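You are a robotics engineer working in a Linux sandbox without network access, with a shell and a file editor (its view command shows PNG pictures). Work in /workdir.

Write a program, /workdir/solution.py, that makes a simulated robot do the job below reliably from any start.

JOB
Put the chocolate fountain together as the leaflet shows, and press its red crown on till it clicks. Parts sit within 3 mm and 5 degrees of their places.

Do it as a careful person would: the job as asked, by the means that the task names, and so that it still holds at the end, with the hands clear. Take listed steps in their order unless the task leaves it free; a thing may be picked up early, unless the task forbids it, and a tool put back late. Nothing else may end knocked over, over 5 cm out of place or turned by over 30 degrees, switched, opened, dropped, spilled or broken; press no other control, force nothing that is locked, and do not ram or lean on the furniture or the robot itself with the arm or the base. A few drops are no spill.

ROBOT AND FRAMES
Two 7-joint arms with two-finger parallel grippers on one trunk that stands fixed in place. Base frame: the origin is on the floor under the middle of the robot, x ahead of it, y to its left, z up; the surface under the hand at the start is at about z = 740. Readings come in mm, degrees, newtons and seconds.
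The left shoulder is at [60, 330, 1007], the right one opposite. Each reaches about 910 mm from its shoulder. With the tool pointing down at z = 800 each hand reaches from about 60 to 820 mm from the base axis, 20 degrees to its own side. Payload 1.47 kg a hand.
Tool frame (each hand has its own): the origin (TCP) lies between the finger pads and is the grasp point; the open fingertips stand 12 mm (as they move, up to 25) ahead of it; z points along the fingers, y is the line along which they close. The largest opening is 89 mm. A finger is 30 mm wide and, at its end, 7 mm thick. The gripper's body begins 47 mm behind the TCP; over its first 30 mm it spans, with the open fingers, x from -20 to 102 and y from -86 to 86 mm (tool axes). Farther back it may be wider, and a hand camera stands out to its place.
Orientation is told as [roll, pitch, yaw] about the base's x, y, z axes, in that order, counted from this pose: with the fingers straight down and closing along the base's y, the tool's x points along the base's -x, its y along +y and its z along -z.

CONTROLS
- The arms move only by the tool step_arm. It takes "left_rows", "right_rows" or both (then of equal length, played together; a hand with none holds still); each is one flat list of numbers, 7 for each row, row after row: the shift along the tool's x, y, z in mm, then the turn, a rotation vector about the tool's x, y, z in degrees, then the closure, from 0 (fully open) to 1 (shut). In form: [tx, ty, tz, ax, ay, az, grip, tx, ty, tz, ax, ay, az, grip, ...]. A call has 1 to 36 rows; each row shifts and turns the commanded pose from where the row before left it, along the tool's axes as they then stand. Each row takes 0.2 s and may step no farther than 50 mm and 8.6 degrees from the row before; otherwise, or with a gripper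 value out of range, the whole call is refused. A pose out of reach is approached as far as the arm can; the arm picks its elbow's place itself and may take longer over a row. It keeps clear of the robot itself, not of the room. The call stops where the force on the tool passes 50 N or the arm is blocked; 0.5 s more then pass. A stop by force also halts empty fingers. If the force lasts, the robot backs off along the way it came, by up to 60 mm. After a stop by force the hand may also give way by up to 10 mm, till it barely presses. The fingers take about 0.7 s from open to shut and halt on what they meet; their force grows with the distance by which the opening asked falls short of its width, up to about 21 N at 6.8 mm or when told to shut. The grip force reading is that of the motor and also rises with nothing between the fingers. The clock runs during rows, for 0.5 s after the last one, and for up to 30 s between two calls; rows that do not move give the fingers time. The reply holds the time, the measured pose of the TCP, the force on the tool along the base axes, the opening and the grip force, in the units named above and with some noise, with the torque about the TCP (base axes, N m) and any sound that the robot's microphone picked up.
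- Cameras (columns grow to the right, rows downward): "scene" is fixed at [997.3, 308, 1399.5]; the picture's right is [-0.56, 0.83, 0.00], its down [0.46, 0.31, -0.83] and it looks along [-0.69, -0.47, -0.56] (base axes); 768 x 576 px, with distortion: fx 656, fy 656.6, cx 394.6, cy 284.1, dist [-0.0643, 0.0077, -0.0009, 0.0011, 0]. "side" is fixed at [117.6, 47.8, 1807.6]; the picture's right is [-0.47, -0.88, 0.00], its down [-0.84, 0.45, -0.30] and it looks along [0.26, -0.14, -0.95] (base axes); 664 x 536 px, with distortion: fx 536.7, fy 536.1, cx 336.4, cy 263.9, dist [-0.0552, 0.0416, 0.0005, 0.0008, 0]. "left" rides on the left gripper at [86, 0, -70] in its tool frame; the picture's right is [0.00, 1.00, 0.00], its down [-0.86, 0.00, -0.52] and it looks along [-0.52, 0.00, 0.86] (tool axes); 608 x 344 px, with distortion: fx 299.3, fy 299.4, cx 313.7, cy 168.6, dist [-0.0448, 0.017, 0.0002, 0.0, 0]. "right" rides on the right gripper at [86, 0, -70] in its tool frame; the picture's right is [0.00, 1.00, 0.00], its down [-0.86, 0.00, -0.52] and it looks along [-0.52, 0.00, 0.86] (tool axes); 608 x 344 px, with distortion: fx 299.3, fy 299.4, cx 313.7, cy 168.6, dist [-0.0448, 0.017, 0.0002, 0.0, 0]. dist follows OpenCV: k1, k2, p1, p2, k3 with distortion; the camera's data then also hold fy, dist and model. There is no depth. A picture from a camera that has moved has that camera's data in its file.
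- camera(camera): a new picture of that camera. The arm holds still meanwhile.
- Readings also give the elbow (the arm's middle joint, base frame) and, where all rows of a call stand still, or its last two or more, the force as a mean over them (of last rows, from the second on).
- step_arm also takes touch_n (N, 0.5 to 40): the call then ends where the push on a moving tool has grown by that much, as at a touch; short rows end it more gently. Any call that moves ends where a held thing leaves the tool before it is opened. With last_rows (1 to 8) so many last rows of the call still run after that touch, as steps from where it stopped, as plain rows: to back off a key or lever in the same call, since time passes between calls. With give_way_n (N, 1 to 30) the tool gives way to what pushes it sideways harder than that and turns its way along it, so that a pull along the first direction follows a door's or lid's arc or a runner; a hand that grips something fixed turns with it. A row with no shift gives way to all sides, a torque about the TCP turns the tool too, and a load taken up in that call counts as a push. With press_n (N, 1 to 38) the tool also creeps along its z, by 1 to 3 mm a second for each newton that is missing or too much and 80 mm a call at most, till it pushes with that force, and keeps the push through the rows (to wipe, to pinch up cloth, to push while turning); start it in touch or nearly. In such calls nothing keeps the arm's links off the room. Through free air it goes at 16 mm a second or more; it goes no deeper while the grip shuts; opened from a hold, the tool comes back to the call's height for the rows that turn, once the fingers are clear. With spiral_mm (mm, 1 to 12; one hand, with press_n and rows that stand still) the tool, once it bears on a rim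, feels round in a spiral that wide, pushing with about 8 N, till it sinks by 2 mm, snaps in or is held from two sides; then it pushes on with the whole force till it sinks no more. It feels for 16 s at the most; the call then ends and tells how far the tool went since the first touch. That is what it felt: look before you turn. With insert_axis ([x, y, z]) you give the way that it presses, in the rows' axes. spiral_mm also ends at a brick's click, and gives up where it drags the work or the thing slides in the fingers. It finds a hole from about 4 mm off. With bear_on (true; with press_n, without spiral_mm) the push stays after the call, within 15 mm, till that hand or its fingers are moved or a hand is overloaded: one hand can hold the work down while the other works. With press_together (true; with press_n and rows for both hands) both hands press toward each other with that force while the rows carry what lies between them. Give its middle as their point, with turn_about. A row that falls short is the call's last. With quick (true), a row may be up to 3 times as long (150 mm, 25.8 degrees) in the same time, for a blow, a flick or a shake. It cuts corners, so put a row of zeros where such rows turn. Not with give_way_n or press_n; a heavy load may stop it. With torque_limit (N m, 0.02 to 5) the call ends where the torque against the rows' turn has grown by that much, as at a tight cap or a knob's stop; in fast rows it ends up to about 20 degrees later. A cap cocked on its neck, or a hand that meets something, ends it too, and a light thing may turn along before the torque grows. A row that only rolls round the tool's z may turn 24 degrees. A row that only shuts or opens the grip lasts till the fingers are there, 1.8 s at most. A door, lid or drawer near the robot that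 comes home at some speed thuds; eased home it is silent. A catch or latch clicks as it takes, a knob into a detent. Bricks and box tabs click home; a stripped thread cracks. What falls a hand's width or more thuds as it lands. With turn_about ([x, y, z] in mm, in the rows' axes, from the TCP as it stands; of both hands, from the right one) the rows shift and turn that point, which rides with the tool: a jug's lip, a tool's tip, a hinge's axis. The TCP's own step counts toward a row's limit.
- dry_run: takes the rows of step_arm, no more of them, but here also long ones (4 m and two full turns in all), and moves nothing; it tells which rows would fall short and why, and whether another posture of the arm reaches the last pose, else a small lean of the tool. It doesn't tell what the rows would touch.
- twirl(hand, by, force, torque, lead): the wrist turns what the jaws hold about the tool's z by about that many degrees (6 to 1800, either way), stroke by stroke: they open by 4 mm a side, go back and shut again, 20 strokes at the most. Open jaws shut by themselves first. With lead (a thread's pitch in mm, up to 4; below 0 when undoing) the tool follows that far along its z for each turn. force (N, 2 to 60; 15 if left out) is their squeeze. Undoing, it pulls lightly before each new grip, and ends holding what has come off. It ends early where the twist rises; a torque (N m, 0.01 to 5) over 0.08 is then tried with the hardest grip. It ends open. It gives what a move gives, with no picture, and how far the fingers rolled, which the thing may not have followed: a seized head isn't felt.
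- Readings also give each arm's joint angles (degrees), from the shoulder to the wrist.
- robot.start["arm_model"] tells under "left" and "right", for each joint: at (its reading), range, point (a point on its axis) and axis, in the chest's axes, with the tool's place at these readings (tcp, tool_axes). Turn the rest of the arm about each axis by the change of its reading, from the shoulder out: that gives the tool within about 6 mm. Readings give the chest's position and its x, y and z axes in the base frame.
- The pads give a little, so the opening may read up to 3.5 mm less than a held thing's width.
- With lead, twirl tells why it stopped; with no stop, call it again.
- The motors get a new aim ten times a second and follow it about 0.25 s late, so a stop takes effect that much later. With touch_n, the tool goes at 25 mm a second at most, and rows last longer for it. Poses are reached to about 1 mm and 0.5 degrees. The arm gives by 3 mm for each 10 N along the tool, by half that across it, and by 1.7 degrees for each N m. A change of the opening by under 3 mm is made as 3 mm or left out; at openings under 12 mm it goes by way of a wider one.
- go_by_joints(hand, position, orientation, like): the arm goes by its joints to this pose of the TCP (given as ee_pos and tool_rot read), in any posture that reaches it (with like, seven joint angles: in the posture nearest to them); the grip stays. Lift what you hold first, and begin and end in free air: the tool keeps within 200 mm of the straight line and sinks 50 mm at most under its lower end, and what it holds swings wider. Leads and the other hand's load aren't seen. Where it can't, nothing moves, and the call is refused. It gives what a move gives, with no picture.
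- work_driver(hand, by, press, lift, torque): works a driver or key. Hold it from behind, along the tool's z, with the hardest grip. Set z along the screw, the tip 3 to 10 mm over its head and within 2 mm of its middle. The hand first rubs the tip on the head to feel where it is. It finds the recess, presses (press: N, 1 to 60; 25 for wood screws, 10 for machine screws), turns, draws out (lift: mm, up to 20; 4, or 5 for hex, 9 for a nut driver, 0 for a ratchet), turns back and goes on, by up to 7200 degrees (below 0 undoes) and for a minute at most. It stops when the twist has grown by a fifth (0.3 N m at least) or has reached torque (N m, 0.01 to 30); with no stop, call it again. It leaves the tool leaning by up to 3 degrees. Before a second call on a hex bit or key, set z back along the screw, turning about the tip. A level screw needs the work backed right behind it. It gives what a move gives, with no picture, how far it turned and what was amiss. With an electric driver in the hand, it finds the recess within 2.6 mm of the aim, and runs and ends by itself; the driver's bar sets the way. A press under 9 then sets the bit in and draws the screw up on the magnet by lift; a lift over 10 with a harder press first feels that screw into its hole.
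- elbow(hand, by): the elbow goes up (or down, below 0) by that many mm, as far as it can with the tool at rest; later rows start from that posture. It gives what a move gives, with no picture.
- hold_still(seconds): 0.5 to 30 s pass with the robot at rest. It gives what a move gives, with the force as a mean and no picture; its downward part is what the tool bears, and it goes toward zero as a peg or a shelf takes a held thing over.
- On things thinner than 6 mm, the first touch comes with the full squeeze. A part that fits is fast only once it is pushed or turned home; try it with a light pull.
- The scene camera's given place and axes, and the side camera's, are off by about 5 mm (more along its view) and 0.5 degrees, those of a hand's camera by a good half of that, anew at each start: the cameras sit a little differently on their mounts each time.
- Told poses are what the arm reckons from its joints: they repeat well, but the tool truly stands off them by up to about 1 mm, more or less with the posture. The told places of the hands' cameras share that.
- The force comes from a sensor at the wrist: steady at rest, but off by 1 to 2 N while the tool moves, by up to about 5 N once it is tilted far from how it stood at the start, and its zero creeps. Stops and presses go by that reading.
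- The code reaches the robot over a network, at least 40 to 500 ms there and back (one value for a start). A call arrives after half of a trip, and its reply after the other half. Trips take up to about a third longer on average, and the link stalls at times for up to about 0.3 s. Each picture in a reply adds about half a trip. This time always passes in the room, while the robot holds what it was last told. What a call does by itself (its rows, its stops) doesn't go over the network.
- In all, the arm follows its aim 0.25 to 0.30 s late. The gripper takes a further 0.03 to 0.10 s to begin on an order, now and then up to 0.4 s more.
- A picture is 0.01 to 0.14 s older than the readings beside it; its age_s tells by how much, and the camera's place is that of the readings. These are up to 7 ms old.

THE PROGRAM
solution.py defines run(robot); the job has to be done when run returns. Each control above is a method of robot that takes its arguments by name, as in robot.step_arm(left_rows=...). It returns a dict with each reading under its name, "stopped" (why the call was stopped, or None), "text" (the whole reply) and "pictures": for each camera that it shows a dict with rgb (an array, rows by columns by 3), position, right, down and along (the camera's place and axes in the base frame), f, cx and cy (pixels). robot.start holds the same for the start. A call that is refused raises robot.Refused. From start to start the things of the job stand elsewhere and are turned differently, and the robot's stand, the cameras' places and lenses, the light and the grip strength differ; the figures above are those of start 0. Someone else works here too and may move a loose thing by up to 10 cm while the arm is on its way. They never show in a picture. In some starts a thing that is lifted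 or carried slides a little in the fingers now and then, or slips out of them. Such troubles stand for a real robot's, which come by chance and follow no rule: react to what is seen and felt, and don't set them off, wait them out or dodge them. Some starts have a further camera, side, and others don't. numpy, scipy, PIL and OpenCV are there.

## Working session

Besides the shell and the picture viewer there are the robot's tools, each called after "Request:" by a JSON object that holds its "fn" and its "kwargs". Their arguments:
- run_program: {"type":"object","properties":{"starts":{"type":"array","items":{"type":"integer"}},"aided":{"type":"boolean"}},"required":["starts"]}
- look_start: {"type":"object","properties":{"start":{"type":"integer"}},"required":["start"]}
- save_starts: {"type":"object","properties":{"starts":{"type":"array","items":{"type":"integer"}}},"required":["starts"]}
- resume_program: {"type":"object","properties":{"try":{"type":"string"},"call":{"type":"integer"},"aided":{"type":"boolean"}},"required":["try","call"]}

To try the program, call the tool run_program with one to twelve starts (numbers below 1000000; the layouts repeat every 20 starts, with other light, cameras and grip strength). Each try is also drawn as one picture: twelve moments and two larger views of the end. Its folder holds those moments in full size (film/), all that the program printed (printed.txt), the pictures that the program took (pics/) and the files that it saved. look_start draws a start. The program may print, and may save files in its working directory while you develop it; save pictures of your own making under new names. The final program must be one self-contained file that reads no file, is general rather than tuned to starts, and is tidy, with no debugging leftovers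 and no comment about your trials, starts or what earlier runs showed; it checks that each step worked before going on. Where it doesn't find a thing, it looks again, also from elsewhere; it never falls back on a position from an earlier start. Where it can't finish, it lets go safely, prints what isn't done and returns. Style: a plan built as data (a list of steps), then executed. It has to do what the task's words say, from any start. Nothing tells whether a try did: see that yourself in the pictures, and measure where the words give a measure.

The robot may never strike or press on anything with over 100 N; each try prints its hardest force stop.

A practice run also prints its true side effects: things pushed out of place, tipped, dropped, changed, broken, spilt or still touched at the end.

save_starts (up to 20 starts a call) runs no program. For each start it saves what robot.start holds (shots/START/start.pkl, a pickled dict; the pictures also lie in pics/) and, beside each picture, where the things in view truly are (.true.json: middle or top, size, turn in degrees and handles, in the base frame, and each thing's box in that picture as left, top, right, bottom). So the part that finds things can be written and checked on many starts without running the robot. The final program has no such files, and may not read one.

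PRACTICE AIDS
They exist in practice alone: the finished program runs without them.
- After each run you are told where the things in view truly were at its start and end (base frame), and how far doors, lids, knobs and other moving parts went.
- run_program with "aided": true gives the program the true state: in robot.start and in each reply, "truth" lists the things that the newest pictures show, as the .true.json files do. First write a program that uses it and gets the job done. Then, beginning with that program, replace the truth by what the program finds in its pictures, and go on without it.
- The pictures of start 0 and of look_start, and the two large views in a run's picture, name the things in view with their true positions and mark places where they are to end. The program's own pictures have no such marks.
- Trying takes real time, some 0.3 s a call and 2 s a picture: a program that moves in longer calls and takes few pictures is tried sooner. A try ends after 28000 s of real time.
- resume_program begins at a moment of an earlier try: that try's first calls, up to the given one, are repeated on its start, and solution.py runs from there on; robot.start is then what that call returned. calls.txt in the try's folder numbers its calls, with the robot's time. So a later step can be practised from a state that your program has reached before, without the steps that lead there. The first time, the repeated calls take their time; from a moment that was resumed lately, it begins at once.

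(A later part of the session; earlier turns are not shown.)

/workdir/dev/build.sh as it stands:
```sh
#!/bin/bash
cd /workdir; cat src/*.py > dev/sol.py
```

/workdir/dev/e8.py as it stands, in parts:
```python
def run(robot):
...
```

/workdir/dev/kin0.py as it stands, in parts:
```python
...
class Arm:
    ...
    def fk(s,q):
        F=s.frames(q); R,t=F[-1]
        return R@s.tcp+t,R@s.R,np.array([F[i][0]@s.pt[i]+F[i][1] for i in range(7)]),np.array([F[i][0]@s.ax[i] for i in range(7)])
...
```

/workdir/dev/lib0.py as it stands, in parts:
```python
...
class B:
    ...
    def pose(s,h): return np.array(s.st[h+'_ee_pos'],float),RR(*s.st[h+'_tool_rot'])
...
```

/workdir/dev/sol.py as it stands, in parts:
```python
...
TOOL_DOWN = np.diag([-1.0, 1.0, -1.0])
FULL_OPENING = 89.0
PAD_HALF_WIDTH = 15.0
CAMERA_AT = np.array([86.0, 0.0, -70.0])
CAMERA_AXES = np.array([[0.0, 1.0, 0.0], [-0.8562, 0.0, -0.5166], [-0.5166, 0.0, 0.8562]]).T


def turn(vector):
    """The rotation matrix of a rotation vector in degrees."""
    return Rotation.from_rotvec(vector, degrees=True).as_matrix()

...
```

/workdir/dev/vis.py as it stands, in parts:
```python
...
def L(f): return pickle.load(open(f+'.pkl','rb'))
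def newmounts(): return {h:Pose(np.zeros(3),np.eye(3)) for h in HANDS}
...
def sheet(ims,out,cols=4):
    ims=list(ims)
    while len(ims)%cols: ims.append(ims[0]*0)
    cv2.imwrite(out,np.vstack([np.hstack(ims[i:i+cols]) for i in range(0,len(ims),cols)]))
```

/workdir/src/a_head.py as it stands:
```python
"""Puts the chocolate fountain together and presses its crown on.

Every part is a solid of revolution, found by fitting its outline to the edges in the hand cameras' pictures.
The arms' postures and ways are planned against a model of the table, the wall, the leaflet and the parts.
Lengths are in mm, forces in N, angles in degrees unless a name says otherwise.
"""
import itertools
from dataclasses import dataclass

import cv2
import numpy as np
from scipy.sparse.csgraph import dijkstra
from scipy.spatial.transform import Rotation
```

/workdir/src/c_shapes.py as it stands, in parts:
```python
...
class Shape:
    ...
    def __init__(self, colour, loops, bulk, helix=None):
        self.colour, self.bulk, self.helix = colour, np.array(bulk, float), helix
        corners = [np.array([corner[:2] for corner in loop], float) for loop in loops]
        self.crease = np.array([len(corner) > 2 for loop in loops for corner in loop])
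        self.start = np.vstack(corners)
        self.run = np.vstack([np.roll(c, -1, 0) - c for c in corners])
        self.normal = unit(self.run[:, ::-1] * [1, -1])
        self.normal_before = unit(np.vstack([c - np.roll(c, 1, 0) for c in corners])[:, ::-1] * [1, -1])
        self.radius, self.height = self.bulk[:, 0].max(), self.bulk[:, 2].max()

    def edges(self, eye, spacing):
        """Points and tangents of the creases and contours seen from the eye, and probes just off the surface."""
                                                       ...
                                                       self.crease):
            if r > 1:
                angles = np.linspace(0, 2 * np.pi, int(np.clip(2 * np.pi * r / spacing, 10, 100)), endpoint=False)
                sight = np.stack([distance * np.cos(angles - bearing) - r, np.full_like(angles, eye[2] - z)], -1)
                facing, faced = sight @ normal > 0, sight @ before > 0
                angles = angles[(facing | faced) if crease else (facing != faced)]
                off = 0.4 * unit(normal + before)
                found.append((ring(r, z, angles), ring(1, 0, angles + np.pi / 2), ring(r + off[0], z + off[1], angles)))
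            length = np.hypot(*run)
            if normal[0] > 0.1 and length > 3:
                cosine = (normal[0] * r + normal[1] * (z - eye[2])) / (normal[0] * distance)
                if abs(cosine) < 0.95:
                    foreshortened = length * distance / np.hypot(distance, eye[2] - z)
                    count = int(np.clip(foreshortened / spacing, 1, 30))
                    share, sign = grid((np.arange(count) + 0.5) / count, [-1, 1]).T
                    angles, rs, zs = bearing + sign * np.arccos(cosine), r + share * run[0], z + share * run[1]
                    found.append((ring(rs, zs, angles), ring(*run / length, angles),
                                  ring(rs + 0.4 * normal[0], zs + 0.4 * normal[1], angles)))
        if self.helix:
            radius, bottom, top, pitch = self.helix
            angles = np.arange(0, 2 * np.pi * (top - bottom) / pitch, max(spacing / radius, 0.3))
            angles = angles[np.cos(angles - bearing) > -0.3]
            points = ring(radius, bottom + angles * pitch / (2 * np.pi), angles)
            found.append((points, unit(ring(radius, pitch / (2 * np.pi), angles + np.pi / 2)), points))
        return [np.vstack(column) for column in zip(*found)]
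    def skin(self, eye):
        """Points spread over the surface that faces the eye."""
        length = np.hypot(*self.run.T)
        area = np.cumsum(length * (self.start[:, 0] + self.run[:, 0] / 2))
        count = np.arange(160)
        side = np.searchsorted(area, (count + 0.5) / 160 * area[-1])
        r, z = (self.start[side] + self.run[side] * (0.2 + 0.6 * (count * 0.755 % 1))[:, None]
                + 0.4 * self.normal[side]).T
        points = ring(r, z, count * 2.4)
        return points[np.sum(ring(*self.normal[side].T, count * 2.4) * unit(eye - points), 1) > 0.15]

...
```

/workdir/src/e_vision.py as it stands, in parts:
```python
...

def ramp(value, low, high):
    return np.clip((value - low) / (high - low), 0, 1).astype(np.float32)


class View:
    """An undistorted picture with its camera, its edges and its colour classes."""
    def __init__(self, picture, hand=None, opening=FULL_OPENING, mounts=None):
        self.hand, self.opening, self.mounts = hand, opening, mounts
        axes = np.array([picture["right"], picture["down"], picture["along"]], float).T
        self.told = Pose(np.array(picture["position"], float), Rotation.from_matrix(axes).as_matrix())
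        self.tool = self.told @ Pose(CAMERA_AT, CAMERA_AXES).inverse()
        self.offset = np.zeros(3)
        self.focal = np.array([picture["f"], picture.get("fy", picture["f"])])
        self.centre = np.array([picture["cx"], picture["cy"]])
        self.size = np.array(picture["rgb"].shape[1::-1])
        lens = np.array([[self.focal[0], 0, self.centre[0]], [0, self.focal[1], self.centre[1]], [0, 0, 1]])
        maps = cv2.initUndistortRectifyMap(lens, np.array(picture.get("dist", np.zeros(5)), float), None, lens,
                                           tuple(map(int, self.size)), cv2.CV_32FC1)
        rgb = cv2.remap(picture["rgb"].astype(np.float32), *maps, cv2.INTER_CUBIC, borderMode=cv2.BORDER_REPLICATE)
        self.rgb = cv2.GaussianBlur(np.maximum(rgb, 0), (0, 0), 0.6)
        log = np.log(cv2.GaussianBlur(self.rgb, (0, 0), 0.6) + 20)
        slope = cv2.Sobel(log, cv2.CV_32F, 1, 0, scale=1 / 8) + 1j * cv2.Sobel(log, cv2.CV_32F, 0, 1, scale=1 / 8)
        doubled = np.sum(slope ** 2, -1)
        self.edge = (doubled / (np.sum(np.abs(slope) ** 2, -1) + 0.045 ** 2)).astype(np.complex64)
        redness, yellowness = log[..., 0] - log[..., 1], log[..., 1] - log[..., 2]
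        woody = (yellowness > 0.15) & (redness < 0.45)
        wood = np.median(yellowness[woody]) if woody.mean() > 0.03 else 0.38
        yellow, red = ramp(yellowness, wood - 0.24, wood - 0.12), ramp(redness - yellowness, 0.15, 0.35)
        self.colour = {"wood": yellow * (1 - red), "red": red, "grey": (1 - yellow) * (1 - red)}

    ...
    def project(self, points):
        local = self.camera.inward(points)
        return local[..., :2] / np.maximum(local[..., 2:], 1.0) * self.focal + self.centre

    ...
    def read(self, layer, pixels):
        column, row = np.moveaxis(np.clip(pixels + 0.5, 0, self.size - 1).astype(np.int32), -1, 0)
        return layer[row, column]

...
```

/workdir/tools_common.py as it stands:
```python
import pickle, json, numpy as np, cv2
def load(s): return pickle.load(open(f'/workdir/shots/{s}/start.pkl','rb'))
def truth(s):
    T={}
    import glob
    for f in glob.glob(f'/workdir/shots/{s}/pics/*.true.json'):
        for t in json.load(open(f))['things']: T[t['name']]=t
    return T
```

```bash
cd /workdir; python3 - <<'E'
import sys; sys.path.insert(0,'dev')
from tools_common import *
import numpy as np
np.set_printoptions(precision=1,suppress=True,linewidth=170)
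d=load(0); print(d['arm_model']['left']); print(d['arm_model']['right']['range'])
print([k for k in d])
for s in range(20):
    d=load(s); T=truth(s)
    print(s,d['chest position'],np.array(d['chest axes'])[0],np.array(d['arm_model']['right']['point'][0]),T['fountain base']['foot_top_z'],np.array(d['left_ee_pos']),np.array(d['left_tool_rot']),np.array(d['right_ee_pos']),np.array(d['right_tool_rot']),np.array(d['right_joint angles']).round())
from kin0 import *
import pickle
d=load(0)
def minnorm(a,q,p,R,n=20):
    p0,R0_,_,_=a.fk(q); q=np.array(q,float)
    for i in range(1,n+1):
        pt=p0+(p-p0)*i/n; Rt=Rot.from_rotvec(Rot.from_matrix(R@R0_.T).as_rotvec()*i/n).as_matrix()@R0_
        for _ in range(3):
            pp,RR_,pts,ax=a.fk(q); J=np.vstack([np.cross(ax,pp-pts).T/200,ax.T]); e=np.r_[(pt-pp)/200,Rot.from_matrix(Rt@RR_.T).as_rotvec()]
            q+=np.degrees(np.linalg.pinv(J)@e)
    return q
for n,h in [('basin','left'),('auger','left'),('tower','left'),('largetier','right'),('middletier','right'),('crown','right'),('augerguide','right')]:
    a=Arm(d,h); Q=[np.array(pickle.load(open(f'runs/008_start0/{n}_{k}.pkl','rb'))['st'][h+'_joint angles']) for k in('over','in','done')]
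    for i in (0,1):
        p,R,_,_=a.fk(Q[i+1]); print(n,i,Q[i],'dq',Q[i+1]-Q[i],'err',minnorm(a,Q[i],p,R)-Q[i+1])
E
```

```text
{'at': [28.64, 9.46, 12.3, 97.67, -2.13, 73.09, -138.48], 'range': [[-175.0, 175.0], [-116.0, 118.0], [-175.0, 175.0], [-3.0, 181.0], [-175.0, 175.0], [-95.0, 178.0], [-175.0, 175.0]], 'point': [[60.0, 330.0, 0.0], [60.0, 330.0, 0.0], [102.3, 306.9, 289.0], [141.3, 272.8, 280.6], [405.9, 43.4, 255.1], [405.9, 43.4, 255.1], [463.0, -6.8, 158.1]], 'axis': [[0.0, 0.0, -1.0], [0.4793, 0.8777, 0.0], [-0.1443, 0.0788, -0.9864], [0.6528, 0.7567, -0.035], [-0.7178, 0.6326, 0.2908], [0.6613, 0.7501, 0.0005], [-0.0004, -0.0003, 1.0]], 'slides': [False, False, False, False, False, False, False], 'tcp': [463.1, -6.8, 8.3], 'tool_axes': [[-1.0, -0.002, -0.0004], [-0.002, 1.0, 0.0003], [0.0004, 0.0003, -1.0]]}
[[-175.0, 175.0], [-116.0, 118.0], [-175.0, 175.0], [-3.0, 181.0], [-175.0, 175.0], [-95.0, 178.0], [-175.0, 175.0]]
['stopped', 'text', 'clock', 'left_ee_pos', 'left_tool_rot', 'left_contact_force', 'left_torque', 'left_gripper_width', 'left_finger_force', 'left_joint angles', 'left_elbow', 'right_ee_pos', 'right_tool_rot', 'right_contact_force', 'right_torque', 'right_gripper_width', 'right_finger_force', 'right_joint angles', 'right_elbow', 'chest position', 'chest axes', 'pictures', 'arm_model']
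0 [0.0, 0.0, 1007.0] [1. 0. 0.] [  60. -330.    0.] [740.0, 839.0] [ 463.2   -6.7 1015.1] [0.  0.  0.1] [ 384.6 -370.6 1084.2] [-0.1 -0.1  0.1] [-62. -41.  37. 124.  23.  90. 148.]
1 [-0.2, 0.1, 1007.1] [1. 0. 0.] [  60. -330.    0.] [740.0, 839.0] [ 483.2   82.6 1048.8] [0. 0. 0.] [ 368.5 -279.9 1112.5] [0. 0. 0.] [  38.  -34.  -20.  121.  -11.   91. -159.]
2 [-0.1, 0.1, 1007.0] [1. 0. 0.] [  60. -330.    0.] [740.0, 839.0] [ 456.1   77.7 1047.2] [0. 0. 0.] [ 443.  -241.6 1021.6] [0. 0. 0.] [  32.  -17.  -16.  125.   -5.   72. -163.]
3 [-0.0, 0.0, 1006.8] [1. 0. 0.] [  60. -330.    0.] [740.0, 839.0] [ 389.9   37.2 1064.2] [0. 0. 0.] [ 498.9 -411.2 1081.3] [-0.1  0.   0.3] [-95. -26.  68. 104.  24.  86. 150.]
4 [-0.1, -0.1, 1007.0] [1. 0. 0.] [  60. -330.    0.] [740.0, 839.0] [ 381.4   88.5 1061.9] [0. 0. 0.] [ 384.8 -256.6 1060.5] [0. 0. 0.] [  43.  -32.  -23.  128.  -12.   82. -155.]
5 [-0.0, -0.1, 1006.9] [1. 0. 0.] [  60. -330.    0.] [740.0, 839.0] [ 433.2  162.  1019.9] [ 0.1  0.  -0.1] [ 416.9 -201.5 1018.5] [ 0.   0.  -0.1] [  35.  -20.  -13.  128.   -5.   72. -156.]
6 [-0.1, -0.1, 1006.8] [1. 0. 0.] [  60. -330.    0.] [740.0, 839.0] [ 380.5   92.9 1080.9] [-0.1 -0.1  0. ] [ 467.  -364.4 1033.2] [0. 0. 0.] [-67. -24.  52. 120.  20.  77. 158.]
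7 [0.1, 0.1, 1007.1] [1. 0. 0.] [  60. -330.    0.] [740.0, 839.0] [ 454.9   87.1 1025.1] [-0.1 -0.1  0. ] [ 399.  -234.  1045.4] [0.  0.1 0. ] [  20.  -25.   -3.  128.   -1.   77. -163.]
8 [-0.2, 0.2, 1007.2] [1. 0. 0.] [  60. -330.    0.] [740.0, 839.0] [ 424.3  185.7 1077.1] [0.  0.1 0.1] [ 338.3 -197.  1016.4] [-0.1  0.   0.1] [  21.  -34.    4.  139.    2.   75. -157.]
9 [-0.0, -0.0, 1007.0] [1. 0. 0.] [  60. -330.    0.] [740.0, 839.0] [ 430.3  170.4 1051.2] [0.1 0.  0. ] [ 480.2 -282.6 1016.7] [-0.1  0.   0.2] [  37.  -12.  -28.  120.   -6.   71. -169.]
10 [-0.0, 0.1, 1007.0] [1. 0. 0.] [  60. -330.    0.] [740.0, 839.0] [ 378.5   99.8 1099.9] [0. 0. 0.] [ 475.9 -276.6 1009.8] [0.  0.2 0. ] [  37.  -12.  -27.  121.   -6.   70. -168.]
11 [0.1, -0.1, 1007.2] [1. 0. 0.] [  60. -330.    0.] [740.0, 839.0] [ 379.3   99.3 1078.8] [0.1 0.  0.1] [ 478.  -344.3 1043.6] [0. 0. 0.] [-66. -22.  54. 116.  18.  78. 162.]
12 [-0.1, 0.2, 1007.2] [1. 0. 0.] [  60. -330.    0.] [740.0, 839.0] [ 451.1  202.6 1084.1] [0. 0. 0.] [ 417.9 -199.6 1048.3] [0. 0. 0.] [  35.  -20.  -13.  123.   -4.   76. -156.]
13 [0.1, -0.0, 1006.9] [1. 0. 0.] [  60. -330.    0.] [740.0, 839.0] [ 457.6  197.7 1080.3] [ 0.  -0.1  0.1] [ 418.  -198.8 1044. ] [ 0.   0.  -0.1] [  35.  -20.  -13.  123.   -4.   76. -156.]
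14 [-0.0, -0.0, 1007.1] [1. 0. 0.] [  60. -330.    0.] [740.0, 839.0] [ 446.7  122.3 1039.4] [-0.1 -0.1  0. ] [ 402.7 -228.4 1051.8] [ 0.  -0.1  0.1] [  20.  -24.   -3.  126.   -1.   78. -162.]
15 [0.3, 0.1, 1007.0] [1. 0. 0.] [  60. -330.    0.] [740.0, 839.0] [ 426.3  180.  1008.8] [-0.1  0.   0.1] [ 394.6 -242.4 1102.6] [0.  0.1 0. ] [  20.  -25.   -4.  119.   -2.   86. -163.]
16 [0.1, -0.1, 1007.0] [1. 0. 0.] [  60. -330.    0.] [740.0, 839.0] [ 367.   136.6 1075.5] [0. 0. 0.] [ 479.8 -234.3 1009.9] [0.  0.  0.1] [  52.  -11.  -36.  119.   -7.   70. -162.]
17 [-0.1, -0.1, 1006.8] [1. 0. 0.] [  60. -330.    0.] [740.0, 839.0] [ 385.3   70.6 1101.4] [-0.1  0.   0.1] [ 452.4 -309.1 1051.8] [0. 0. 0.] [  51.  -23.  -40.  120.  -15.   79. -163.]
18 [-0.1, -0.1, 1006.7] [1. 0. 0.] [  60. -330.    0.] [740.0, 839.0] [ 433.4  162.  1039.6] [0. 0. 0.] [ 402.2 -229.4 1084. ] [ 0.   0.1 -0.1] [  20.  -24.   -3.  121.   -1.   83. -162.]
19 [-0.0, -0.1, 1007.1] [1. 0. 0.] [  60. -330.    0.] [740.0, 839.0] [ 494.4   81.4 1076.1] [ 0.1 -0.1  0. ] [ 397.7 -236.2 1062.9] [0.  0.  0.1] [  20.  -25.   -4.  125.   -2.   80. -163.]
basin 0 [-64.4 -36.7 108.3 111.3  39.7  62.2 116.7] dq [-3.1 -3.9  4.9  1.8  5.  -4.6 -2.8] err [-0.2  0.4  0.4  0.  -0.4 -0.3  0.3]
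basin 1 [-67.5 -40.6 113.2 113.1  44.7  57.6 113.9] dq [  5.5  11.3 -16.8 -22.8 -15.4  29.3   9.5] err [-0.1  0.7  0.7  0.1 -0.8 -0.3  0.5]
auger 0 [-59.6 -30.4  98.9 101.9  31.   75.  122. ] dq [-0.4 -1.3  1.4  2.6  1.8 -2.9 -1. ] err [-0.1  0.2  0.2  0.  -0.2 -0.1  0.2]
auger 1 [-60.  -31.7 100.3 104.5  32.8  72.1 121. ] dq [ -1.8   2.8  -3.8 -14.   -3.9  14.5   2.7] err [-0.1  0.7  0.7  0.1 -0.7 -0.3  0.5]
tower 0 [-70.4 -37.3  88.5  71.6  38.7 105.5 119.7] dq [ 12.2  -8.9   1.6  31.9   8.4 -25.2  -7.3] err [ 0.  0.  0.  0. -0. -0.  0.]
tower 1 [-58.2 -46.2  90.1 103.5  47.1  80.3 112.4] dq [ -2.8   5.1  -4.2 -14.   -6.3  12.6   3.7] err [-0.  -0.1 -0.  -0.   0.1  0.  -0. ]
largetier 0 [ 41.1 -17.4  -2.6 123.6  -0.8  73.8 -51.2] dq [-0.2  0.5  0.2  4.8  0.  -5.3  0. ] err [ 0.2 -0.  -0.2 -0.  -0.1  0.   0.1]
largetier 1 [ 40.9 -16.9  -2.4 128.4  -0.8  68.5 -51.2] dq [-0.3 -0.8  0.3 -8.7  0.2  9.4 -0.1] err [ 0.3 -0.  -0.3 -0.  -0.1  0.   0.1]
middletier 0 [ 39.2 -17.6  -0.9 124.2  -0.1  73.2 -52. ] dq [ -0.4   2.8   0.4  10.    0.1 -12.8   0.5] err [ 0.3 -0.  -0.3  0.  -0.1  0.   0.1]
middletier 1 [ 38.8 -14.8  -0.5 134.2   0.   60.4 -51.5] dq [ -0.3  -2.7   0.6 -14.8  -0.3  17.8  -0.2] err [ 0.4 -0.  -0.4 -0.  -0.1  0.   0.1]
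crown 0 [ 36.5 -17.3   1.3 125.    0.6  72.3 -52.3] dq [ -0.2   1.9   0.4   8.1   0.2 -10.6   0.1] err [ 0.3  0.  -0.3  0.  -0.1 -0.   0.1]
crown 1 [ 36.3 -15.4   1.7 133.1   0.8  61.7 -52.2] dq [ -0.3  -1.5   0.4 -12.7  -0.4  15.4   0.2] err [ 0.3  0.  -0.3  0.  -0.1 -0.   0.1]
augerguide 0 [ 35.2 -17.3   2.8 122.7   0.7  74.8 -52.5] dq [-0.1  0.4  0.   4.6  0.2 -5.2 -0.1] err [ 0.1  0.  -0.1  0.  -0.  -0.   0. ]
augerguide 1 [ 35.1 -16.9   2.8 127.3   0.9  69.6 -52.6] dq [-0.2 -0.8  0.1 -7.6  0.   8.4  0. ] err [ 0.2  0.  -0.2  0.  -0.  -0.   0. ]
```

```bash
cd /workdir; cat > src/b_geom.py <<'E'
# ---------------------------------------------------------------------------------------------------- geometry

HANDS = ("left", "right")
TABLE_Z = 740.0
UP = np.array([0.0, 0.0, 1.0])
TOOL_DOWN = np.diag([-1.0, 1.0, -1.0])


def turn(vector):
    """The rotation matrix of a rotation vector in degrees."""
    return Rotation.from_rotvec(vector, degrees=True).as_matrix()


def turn_vector(matrix):
    return Rotation.from_matrix(matrix).as_rotvec(degrees=True)


def about_vertical(angles):
    return turn(np.multiply.outer(angles, UP))


def aligning(axis, wanted):
    """The smallest rotation that takes the one unit vector to the other."""
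    normal = np.cross(axis, wanted)
    angle = np.arctan2(length(normal), np.sum(axis * wanted, -1))
    return turn(unit(normal) * np.degrees(angle)[..., None])


def length(vectors):
    return np.sqrt(np.sum(np.square(vectors), -1))


def unit(vectors):
    return vectors / np.maximum(length(vectors), 1e-9)[..., None]


def grid(*ranges):
    return np.stack(np.meshgrid(*ranges, indexing="ij"), -1).reshape(-1, len(ranges)).astype(float)


def span(reach, step):
    return np.arange(-int(reach / step), int(reach / step) + 1) * step


def ramp(value, low, high):
    return np.clip((value - low) / (high - low), 0, 1).astype(np.float32)


def box_distance(points, low, high):
    beyond = np.maximum(np.subtract(low, points), np.subtract(points, high))
    return length(np.maximum(beyond, 0)) + np.minimum(beyond.max(-1), 0)


@dataclass
class Pose:
    """A place and its axes, or an array of them."""
    p: np.ndarray
    R: np.ndarray

    def __matmul__(self, other):
        return Pose(self.p + (self.R @ other.p[..., None])[..., 0], self.R @ other.R)

    def __getitem__(self, index):
        return Pose(self.p[index], self.R[index])

    def inverse(self):
        return Pose(-self.R.T @ self.p, self.R.T)

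    def shifted(self, by):
        return Pose(self.p + by, self.R)

    def outward(self, points):
        return points @ np.swapaxes(self.R, -1, -2) + (self.p if self.p.ndim == 1 else self.p[..., None, :])

    def inward(self, points):
        return (points - self.p) @ self.R

    @property
    def axis(self):
        return self.R[..., 2]

    @property
    def lean(self):
        return np.degrees(np.arccos(np.clip(self.R[..., 2, 2], -1, 1)))


def upright(x, y, z=TABLE_Z):
    return Pose(np.array([x, y, z], float), np.eye(3))


ORIGIN = upright(0, 0, 0)


E
cat > src/f_arms.py <<'E'


# -------------------------------------------------------------------------------------------------------- arms

# For each link, balls (ahead, outward, up, radius) about the shoulder that enclose it when all joints read zero.
LINK_BALLS = [
    [(0, 0, 0, 52), (0, -35, 0, 50)],
    [(0, -95, 0, 50), (0, -92, 65, 50), (0, -88, 125, 48), (0, -10, 130, 50), (0, 0, 180, 47)],
    [(2, 0, 235, 48), (25, -5, 280, 48), (52, -5, 293, 48), (52, 35, 293, 48)],
    [(52, 95, 293, 46), (15, 88, 335, 46), (-25, 72, 378, 46), (-25, 5, 378, 46), (-25, 0, 430, 46), (-25, 0, 480, 46)],
    [(-25, 35, 525, 38), (-25, 72, 580, 34), (-25, 68, 635, 42)],
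    [(-25, 15, 635, 44), (-25, -25, 635, 44), (-65, 0, 630, 44), (-101, 0, 622, 44), (-101, 0, 680, 40)],
]
LINK_DOUBT = 10.0
PALM_BALLS = [(0, -30, -70, 23), (0, 0, -70, 23), (0, 30, -70, 23), (0, -25, -100, 30), (0, 25, -100, 30),
              (0, -18, -130, 36), (0, 18, -130, 36), (0, 0, -168, 42), (-40, -12, -92, 19), (-40, 12, -92, 19),
              (-40, 0, -108, 21), (92, 0, -80, 19), (68, 0, -103, 13), (48, 0, -117, 14)]


def hand_balls(opening):
    """Balls (x, y, z, radius) in the tool's frame that enclose the hand."""
    inner, tip = opening / 2, fingertip(opening)
    finger = ([(x, inner + 4, tip - 4, 4) for x in (-11, 0, 11)]
              + [(x, inner + 7, tip - back, 7) for x in (-8, 8) for back in (15, 28)]
              + [(0, inner + 13, tip - 42, 14), (0, inner / 2 + 36, -40, 17), (0, inner / 2 + 44, -60, 20)])
    return np.vstack([PALM_BALLS, finger, np.multiply(finger, [1, -1, 1, 1])])


class Arm:
    """One arm's kinematics; joint angles come as arrays with seven of them in the last axis."""

    def __init__(self, start, hand):
        model = start["arm_model"][hand]
        chest = Pose(np.array(start["chest position"], float), np.array(start["chest axes"], float).T)
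        self.rest, self.limits = np.array(model["at"]), np.array(model["range"]).T
        self.points, self.axes = chest.outward(np.array(model["point"])), unit(np.array(model["axis"]) @ chest.R.T)
        self.crosses = np.cross(np.eye(3), self.axes[:, None])
        self.tool_at_rest = chest @ Pose(np.array(model["tcp"]), turn(turn_vector(np.array(model["tool_axes"]).T)))
        self.shoulder, self.side = self.points[0], np.sign(model["point"][0][1])
        self.centres = [link.inward(np.array(balls)[:, :3] * [1, self.side, 1] @ chest.R.T + self.shoulder)
                        for link, balls in zip(self.links(np.zeros(7)), LINK_BALLS)]
        self.radii = np.vstack(LINK_BALLS)[:, 3] + LINK_DOUBT

    def links(self, joints):
        """How each link has moved from where the model tells it."""
        angles, links = np.radians(joints - self.rest)[..., None, None], [ORIGIN]
        for k, (cross, point) in enumerate(zip(self.crosses, self.points)):
            R = np.eye(3) + np.sin(angles[..., k, :, :]) * cross + (1 - np.cos(angles[..., k, :, :])) * (cross @ cross)
            links.append(links[-1] @ Pose(point - R @ point, R))
        return links[1:]

    def tool(self, joints):
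        return self.links(joints)[-1] @ self.tool_at_rest

    def balls(self, joints, tool_balls):
        """Centres and radii of the arm's balls, followed by those that ride on the tool."""
        links = self.links(joints)
        centres = [link.outward(points) for link, points in zip(links, self.centres)]
        centres.append((links[-1] @ self.tool_at_rest).outward(tool_balls[:, :3]))
        return np.concatenate(centres, -2), np.concatenate([self.radii, tool_balls[:, 3]])

    def jacobian(self, joints):
        links = self.links(joints)
        tool = links[-1] @ self.tool_at_rest
        axes = np.stack([link.R @ axis for link, axis in zip(links, self.axes)], -2)
        levers = np.stack([tool.p - link.p - link.R @ point for link, point in zip(links, self.points)], -2)
        return tool, np.concatenate([np.cross(axes, levers) / 300, axes], -1)

    def solve(self, goal, joints, rounds):
        """Moves the joints by least steps, as step_arm does, to the goal; also tells which got there."""
        for _ in range(rounds):
            tool, slopes = self.jacobian(joints)
            twist = np.cross(tool.R, goal.R, axis=-2).sum(-1) / 2
            miss = np.concatenate([(goal.p - tool.p) / 300, twist], -1)
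            normal = np.swapaxes(slopes, -1, -2) @ slopes + 3e-4 * np.eye(6)
            step = np.degrees(slopes @ np.linalg.solve(normal, miss[..., None]))[..., 0]
            joints = joints + step / np.maximum(length(step) / 30, 1)[..., None]
        tool = self.tool(joints)
        return joints, (length(goal.p - tool.p) < 1) & (np.abs(goal.R - tool.R).max((-1, -2)) < 0.01)

    def strain(self, joints):
        """The cost of standing near the joints' limits or near a singular posture."""
        room = np.minimum(joints - self.limits[0], self.limits[1] - joints).min(-1)
        agility = np.linalg.svd(self.jacobian(joints)[1], compute_uv=False)[..., -1]
        cost = 30 * ramp(room, 25, 6) + 40 * ramp(agility, 0.3, 0.1)
        return np.where((room > 6) & (joints[..., 3] > 35) & (joints[..., 5] < 140) & (agility > 0.08), cost, np.inf)


# -------------------------------------------------------------------------------------------------------- room

TABLE_WIDTH = 880.0
WALL_GAP = 10.0
WAY_MARGIN = 22.0


class Room:
    """What the arms must keep clear of, and the planning of their postures and ways.

    The table stands against a wall on its right and has an armchair on its left.
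    """

    def __init__(self, start):
        self.arms = {hand: Arm(start, hand) for hand in HANDS}
        self.joints = {hand: np.array(start[f"{hand}_joint angles"]) for hand in HANDS}
        self.pole = np.array(start["chest position"][:2]) + [-80, 0]
        self.bodies = {}
        self.random = np.random.default_rng(0)
        centres, radii = self.arm_balls("right")
        self.wall = np.min(centres[:, 1] - radii)

    def arm_balls(self, hand):
        return self.arms[hand].balls(self.joints[hand], hand_balls(FULL_OPENING))

    def distance(self, points, ignore=()):
        """How far the points are from the furniture and the things on the table."""
        chair = self.wall + WALL_GAP + TABLE_WIDTH
        distance = np.minimum.reduce([points[..., 2] - TABLE_Z, points[..., 1] - self.wall,
                                      box_distance(points, [430, chair, 0], [1500, chair + 900, 990]),
                                      length(points[..., :2] - self.pole) - 30])
        for body in self.bodies.values():
            if body.name not in ignore:
                near = length(points - body.middle) < body.shape.reach + 140
                distance[near] = np.minimum(distance[near], body.shape.distance(body.pose.inward(points[near])))
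        return distance

    def gaps(self, hand, joints, tool_balls, ignore=(), alone=False):
        """The free space about each ball of the arm; what rides on the tool may touch the ignored bodies."""
        arm = self.arms[hand]
        centres, radii = arm.balls(joints, tool_balls)
        count = len(arm.radii)
        distance = np.concatenate([self.distance(centres[..., :count, :]),
                                   self.distance(centres[..., count:, :], ignore)], -1)
        for other, stand in self.arms.items():
            first = count - 8 if other == hand else 0
            column = np.hypot(length(centres[..., first:, :2] - stand.shoulder[:2]),
                              np.maximum(centres[..., first:, 2] - stand.shoulder[2], 0)) - 70
            distance[..., first:] = np.minimum(distance[..., first:], column)
            if other != hand and not alone:
                others, sizes = self.arm_balls(other)
                apart = cdist(centres.reshape(-1, 3), others) - sizes - 15
                distance = np.minimum(distance, apart.min(1).reshape(distance.shape))
        return distance - radii

    def postures(self, hand, track, tool_balls, ignore=(), costs=0.0, alone=False):
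        """Ways to follow one of the tracks, the best first: (cost, which track, joints at its first pose).

        track: the tool's successive poses, each an array with one entry for each alternative.
        """
        arm, count = self.arms[hand], len(track[0].p)
        spare = np.min([(self.distance(poses.outward(tool_balls[:, :3]), ignore) - tool_balls[:, 3]).min(1)
                        for poses in track], 0)
        which = np.flatnonzero(spare > 0)
        which = np.repeat(which, max(8, 500 // (len(which) + 1)))
        if len(which) == 0:
            return []
        bearing = np.degrees(np.arctan2(*(track[0].p[which] - arm.shoulder)[:, 1::-1].T))
        joints = [0, -10, 0, 110, 0, 70, 0] + self.random.normal(size=(len(which), 7)) * [10, 20, 10, 20, 50, 25, 120]
        joints[:, :3] += np.outer(self.random.uniform(-100, 100, len(which)), [1, 0, -1])
        joints[:, 0] -= bearing
        joints[::8] = self.joints[hand]
        joints, reached = arm.solve(track[0][which], joints, 25)
        first, which = (joints[reached] + 180) % 360 - 180, which[reached]
        joints, burden = first, np.zeros(len(first))
        for poses in track:
            before, (joints, reached) = joints, arm.solve(poses[which], joints, 5)
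            gaps = self.gaps(hand, joints, tool_balls, ignore, alone)
            arm_gap, tool_gap = gaps[:, :len(arm.radii)].min(1), gaps[:, len(arm.radii):].min(1)
            cost = arm.strain(joints) + 60 * ramp(arm_gap, 50, 0) ** 2 + 40 * ramp(tool_gap, 20, 0) ** 2
            burden = np.maximum(burden, cost)
            good = reached & (gaps.min(1) > 0) & (np.abs(joints - before).max(1) < 45) & np.isfinite(burden)
            first, joints, which, burden = first[good], joints[good], which[good], burden[good]
        cost = burden + np.broadcast_to(costs, count)[which] + 0.12 * length(first - self.joints[hand])
        return [(cost[k], which[k], first[k]) for k in np.argsort(cost)]

    def is_open(self, hand, start, goal, tool_balls, axis):
        """Whether the straight way between two postures is free, and keeps the held part's axis near upright."""
        joints = np.linspace(start, goal, int(np.abs(goal - start).max() / 2.5) + 3)
        gaps = self.gaps(hand, joints, tool_balls)
        if np.any(gaps < np.minimum(WAY_MARGIN, np.minimum(gaps[0], gaps[-1]) - 2)):
            return False
        if axis is None:
            return True
        rise = (self.arms[hand].tool(joints).R @ axis)[:, 2]
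        return rise.min() > min(np.cos(np.radians(18)), rise[0] - 0.02, rise[-1] - 0.02)

    def route(self, hand, goal, tool_balls, axis=None):
        """Postures to pass through, on straight ways in joint space, to the goal; None if none are found."""
        arm, start = self.arms[hand], self.joints[hand]
        if self.is_open(hand, start, goal, tool_balls, axis):
            return [goal]
        share = np.clip(self.random.uniform(-0.2, 1.2, (300, 1)), 0, 1)
        joints = start + share * (goal - start) + self.random.normal(size=(300, 7)) * self.random.uniform(0, 30, (300, 1))
        tools = arm.tool(joints).shifted(np.outer(self.random.uniform(0, 220, 300), UP))
        if axis is not None:
            tools.R = aligning(tools.R @ axis, UP) @ tools.R
        joints, reached = arm.solve(tools, joints, 12)
        good = reached & np.isfinite(arm.strain(joints)) & (self.gaps(hand, joints, tool_balls).min(1) > WAY_MARGIN)
        nodes = np.vstack([start, goal, joints[good]])
        apart = cdist(nodes, nodes)
        weights, checked = apart + apart ** 2 / 400 + 30, set()
        while len(checked) < 250:
            before = dijkstra(weights, indices=1, return_predecessors=True)[1]
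            if before[0] < 0:
                break
            way = [0]
            while way[-1] != 1:
                way.append(before[way[-1]])
            for a, b in zip(way, way[1:]):
                if (a, b) not in checked and not self.is_open(hand, nodes[a], nodes[b], tool_balls, axis):
                    weights[a, b] = weights[b, a] = 0
                checked.add((a, b))
            if all(weights[a, b] for a, b in zip(way, way[1:])):
                return list(nodes[way[1:]])
        return None
E
python3 - <<'E'
import re
s=open('/workdir/src/a_head.py').read()
s=s.replace("from scipy.spatial.transform","from scipy.spatial.distance import cdist\nfrom scipy.spatial.transform")
open('/workdir/src/a_head.py','w').write(s)
s=open('/workdir/src/e_vision.py').read()
s=s.replace('''def ramp(value, low, high):
    return np.clip((value - low) / (high - low), 0, 1).astype(np.float32)
''','''FULL_OPENING = 89.0
PAD_HALF_WIDTH = 15.0
CAMERA = Pose(np.array([86.2, 0.0, -69.2]), np.array([[0, 1, 0], [-0.8559, 0, -0.5172], [-0.5172, 0, 0.8559]]).T)


def fingertip(opening):
    """How far the fingertips stand ahead of the TCP."""
    return np.sqrt(55.0 ** 2 - (opening / 2 - 9.0) ** 2) - 30.0
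''').replace("Pose(CAMERA_AT, CAMERA_AXES)","CAMERA")
open('/workdir/src/e_vision.py','w').write(s)
s=open('/workdir/src/c_shapes.py').read()
s=s.replace("length = np.hypot(*run)","size = np.hypot(*run)").replace("length > 3","size > 3").replace("= length * distance","= size * distance").replace("run / length","run / size")
s=s.replace("        length = np.hypot(*self.run.T)\n        area = np.cumsum(length *","        area = np.cumsum(length(self.run) *")
s=s.replace("self.bulk[:, 2].max()\n","self.bulk[:, 2].max()\n        self.reach = np.hypot(self.radius, self.height / 2)\n")
open('/workdir/src/c_shapes.py','w').write(s)
E
bash dev/build.sh; cat > dev/t_cam.py <<'E'
from vis import *
from tools_common import *
# told camera vs ee reading, and the leaflet's outline
for s in (0,7,13,3):
    d=load(s)
    for h in HANDS:
        v=View(d['pictures'][h],h,89,newmounts()); R=Rotation.from_euler('xyz',d[h+'_tool_rot'],degrees=True).as_matrix()@TOOL_DOWN
        print(s,h,v.tool.p-d[h+'_ee_pos'],turn_vector(v.tool.R@R.T))
for f in sorted(glob.glob('/workdir/runs/008_start0/*_in.pkl')):
    p=L(f[:-4]); st=p['st']; h=min(HANDS,key=lambda h:abs(np.linalg.norm(p['position']-st[h+'_ee_pos'])-111))
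    v=View(p,h,89,newmounts()); R=Rotation.from_euler('xyz',st[h+'_tool_rot'],degrees=True).as_matrix()@TOOL_DOWN
    print(f[-16:],h,v.tool.p-st[h+'_ee_pos'],turn_vector(v.tool.R@R.T))
ims=[]
for s,c in [(0,'scene'),(0,'side'),(7,'side'),(13,'scene'),(16,'side'),(17,'scene')]:
    d=load(s); t=truth(s)['fountain leaflet']; v=View(d['pictures'][c]); P=Pose(np.array([*t['centre'][:2],740]),turn([0,0,t['yaw']+90]))
    im=np.ascontiguousarray(v.rgb[:,:,::-1].clip(0,255).astype(np.uint8))
    for x,z,col in[(-96.5,0,(0,255,0)),(96.5,0,(255,0,0)),(96.5,265,(0,0,255)),(56,265,(0,255,255))]:
        u=v.project(P.outward(np.array([[x,-210,z],[x,210,z]]))).astype(int); cv2.line(im,tuple(u[0]),tuple(u[1]),col,1)
    ims.append(cv2.resize(im,(640,480)))
sheet(ims,'/tmp/a.png',3)
E
cd dev; python3 t_cam.py
```

```text
0 left [-0.11  0.17  0.78] [-0.08  0.01  0.02]
0 right [-0.55 -0.47 -0.34] [-0.03  0.06 -0.05]
7 left [-0.36 -0.36  0.55] [ 0.    0.07 -0.03]
7 right [ 0.62  0.34 -0.51] [-0.08 -0.03 -0.04]
13 left [-0.47 -0.34  0.63] [-0.02  0.08  0.09]
13 right [ 0.66  0.13 -0.56] [-0.06  0.04  0.1 ]
3 left [-0.1  -0.64  0.79] [ 0.02  0.   -0.04]
3 right [ 0.43  0.58 -0.27] [ 0.07 -0.02 -0.09]
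rt0/auger_in.pkl left [0.   0.04 0.59] [-0.03  0.06  0.01]
ugerguide_in.pkl right [-0.9  -0.77 -0.42] [-0.06  0.04 -0.01]
rt0/basin_in.pkl left [-0.18  0.28  0.7 ] [-0.03  0.06 -0.  ]
rt0/crown_in.pkl right [-0.49 -0.54 -0.49] [-0.04 -0.03 -0.03]
largetier_in.pkl right [-0.98 -0.59 -0.19] [-0.07 -0.   -0.03]
iddletier_in.pkl right [-0.49 -0.53 -0.52] [-0.05 -0.    0.01]
smalltier_in.pkl right [-0.72 -0.51 -0.37] [-0.09  0.05  0.01]
rt0/tower_in.pkl left [-0.14  0.17  1.01] [-0.08  0.04 -0.04]
```

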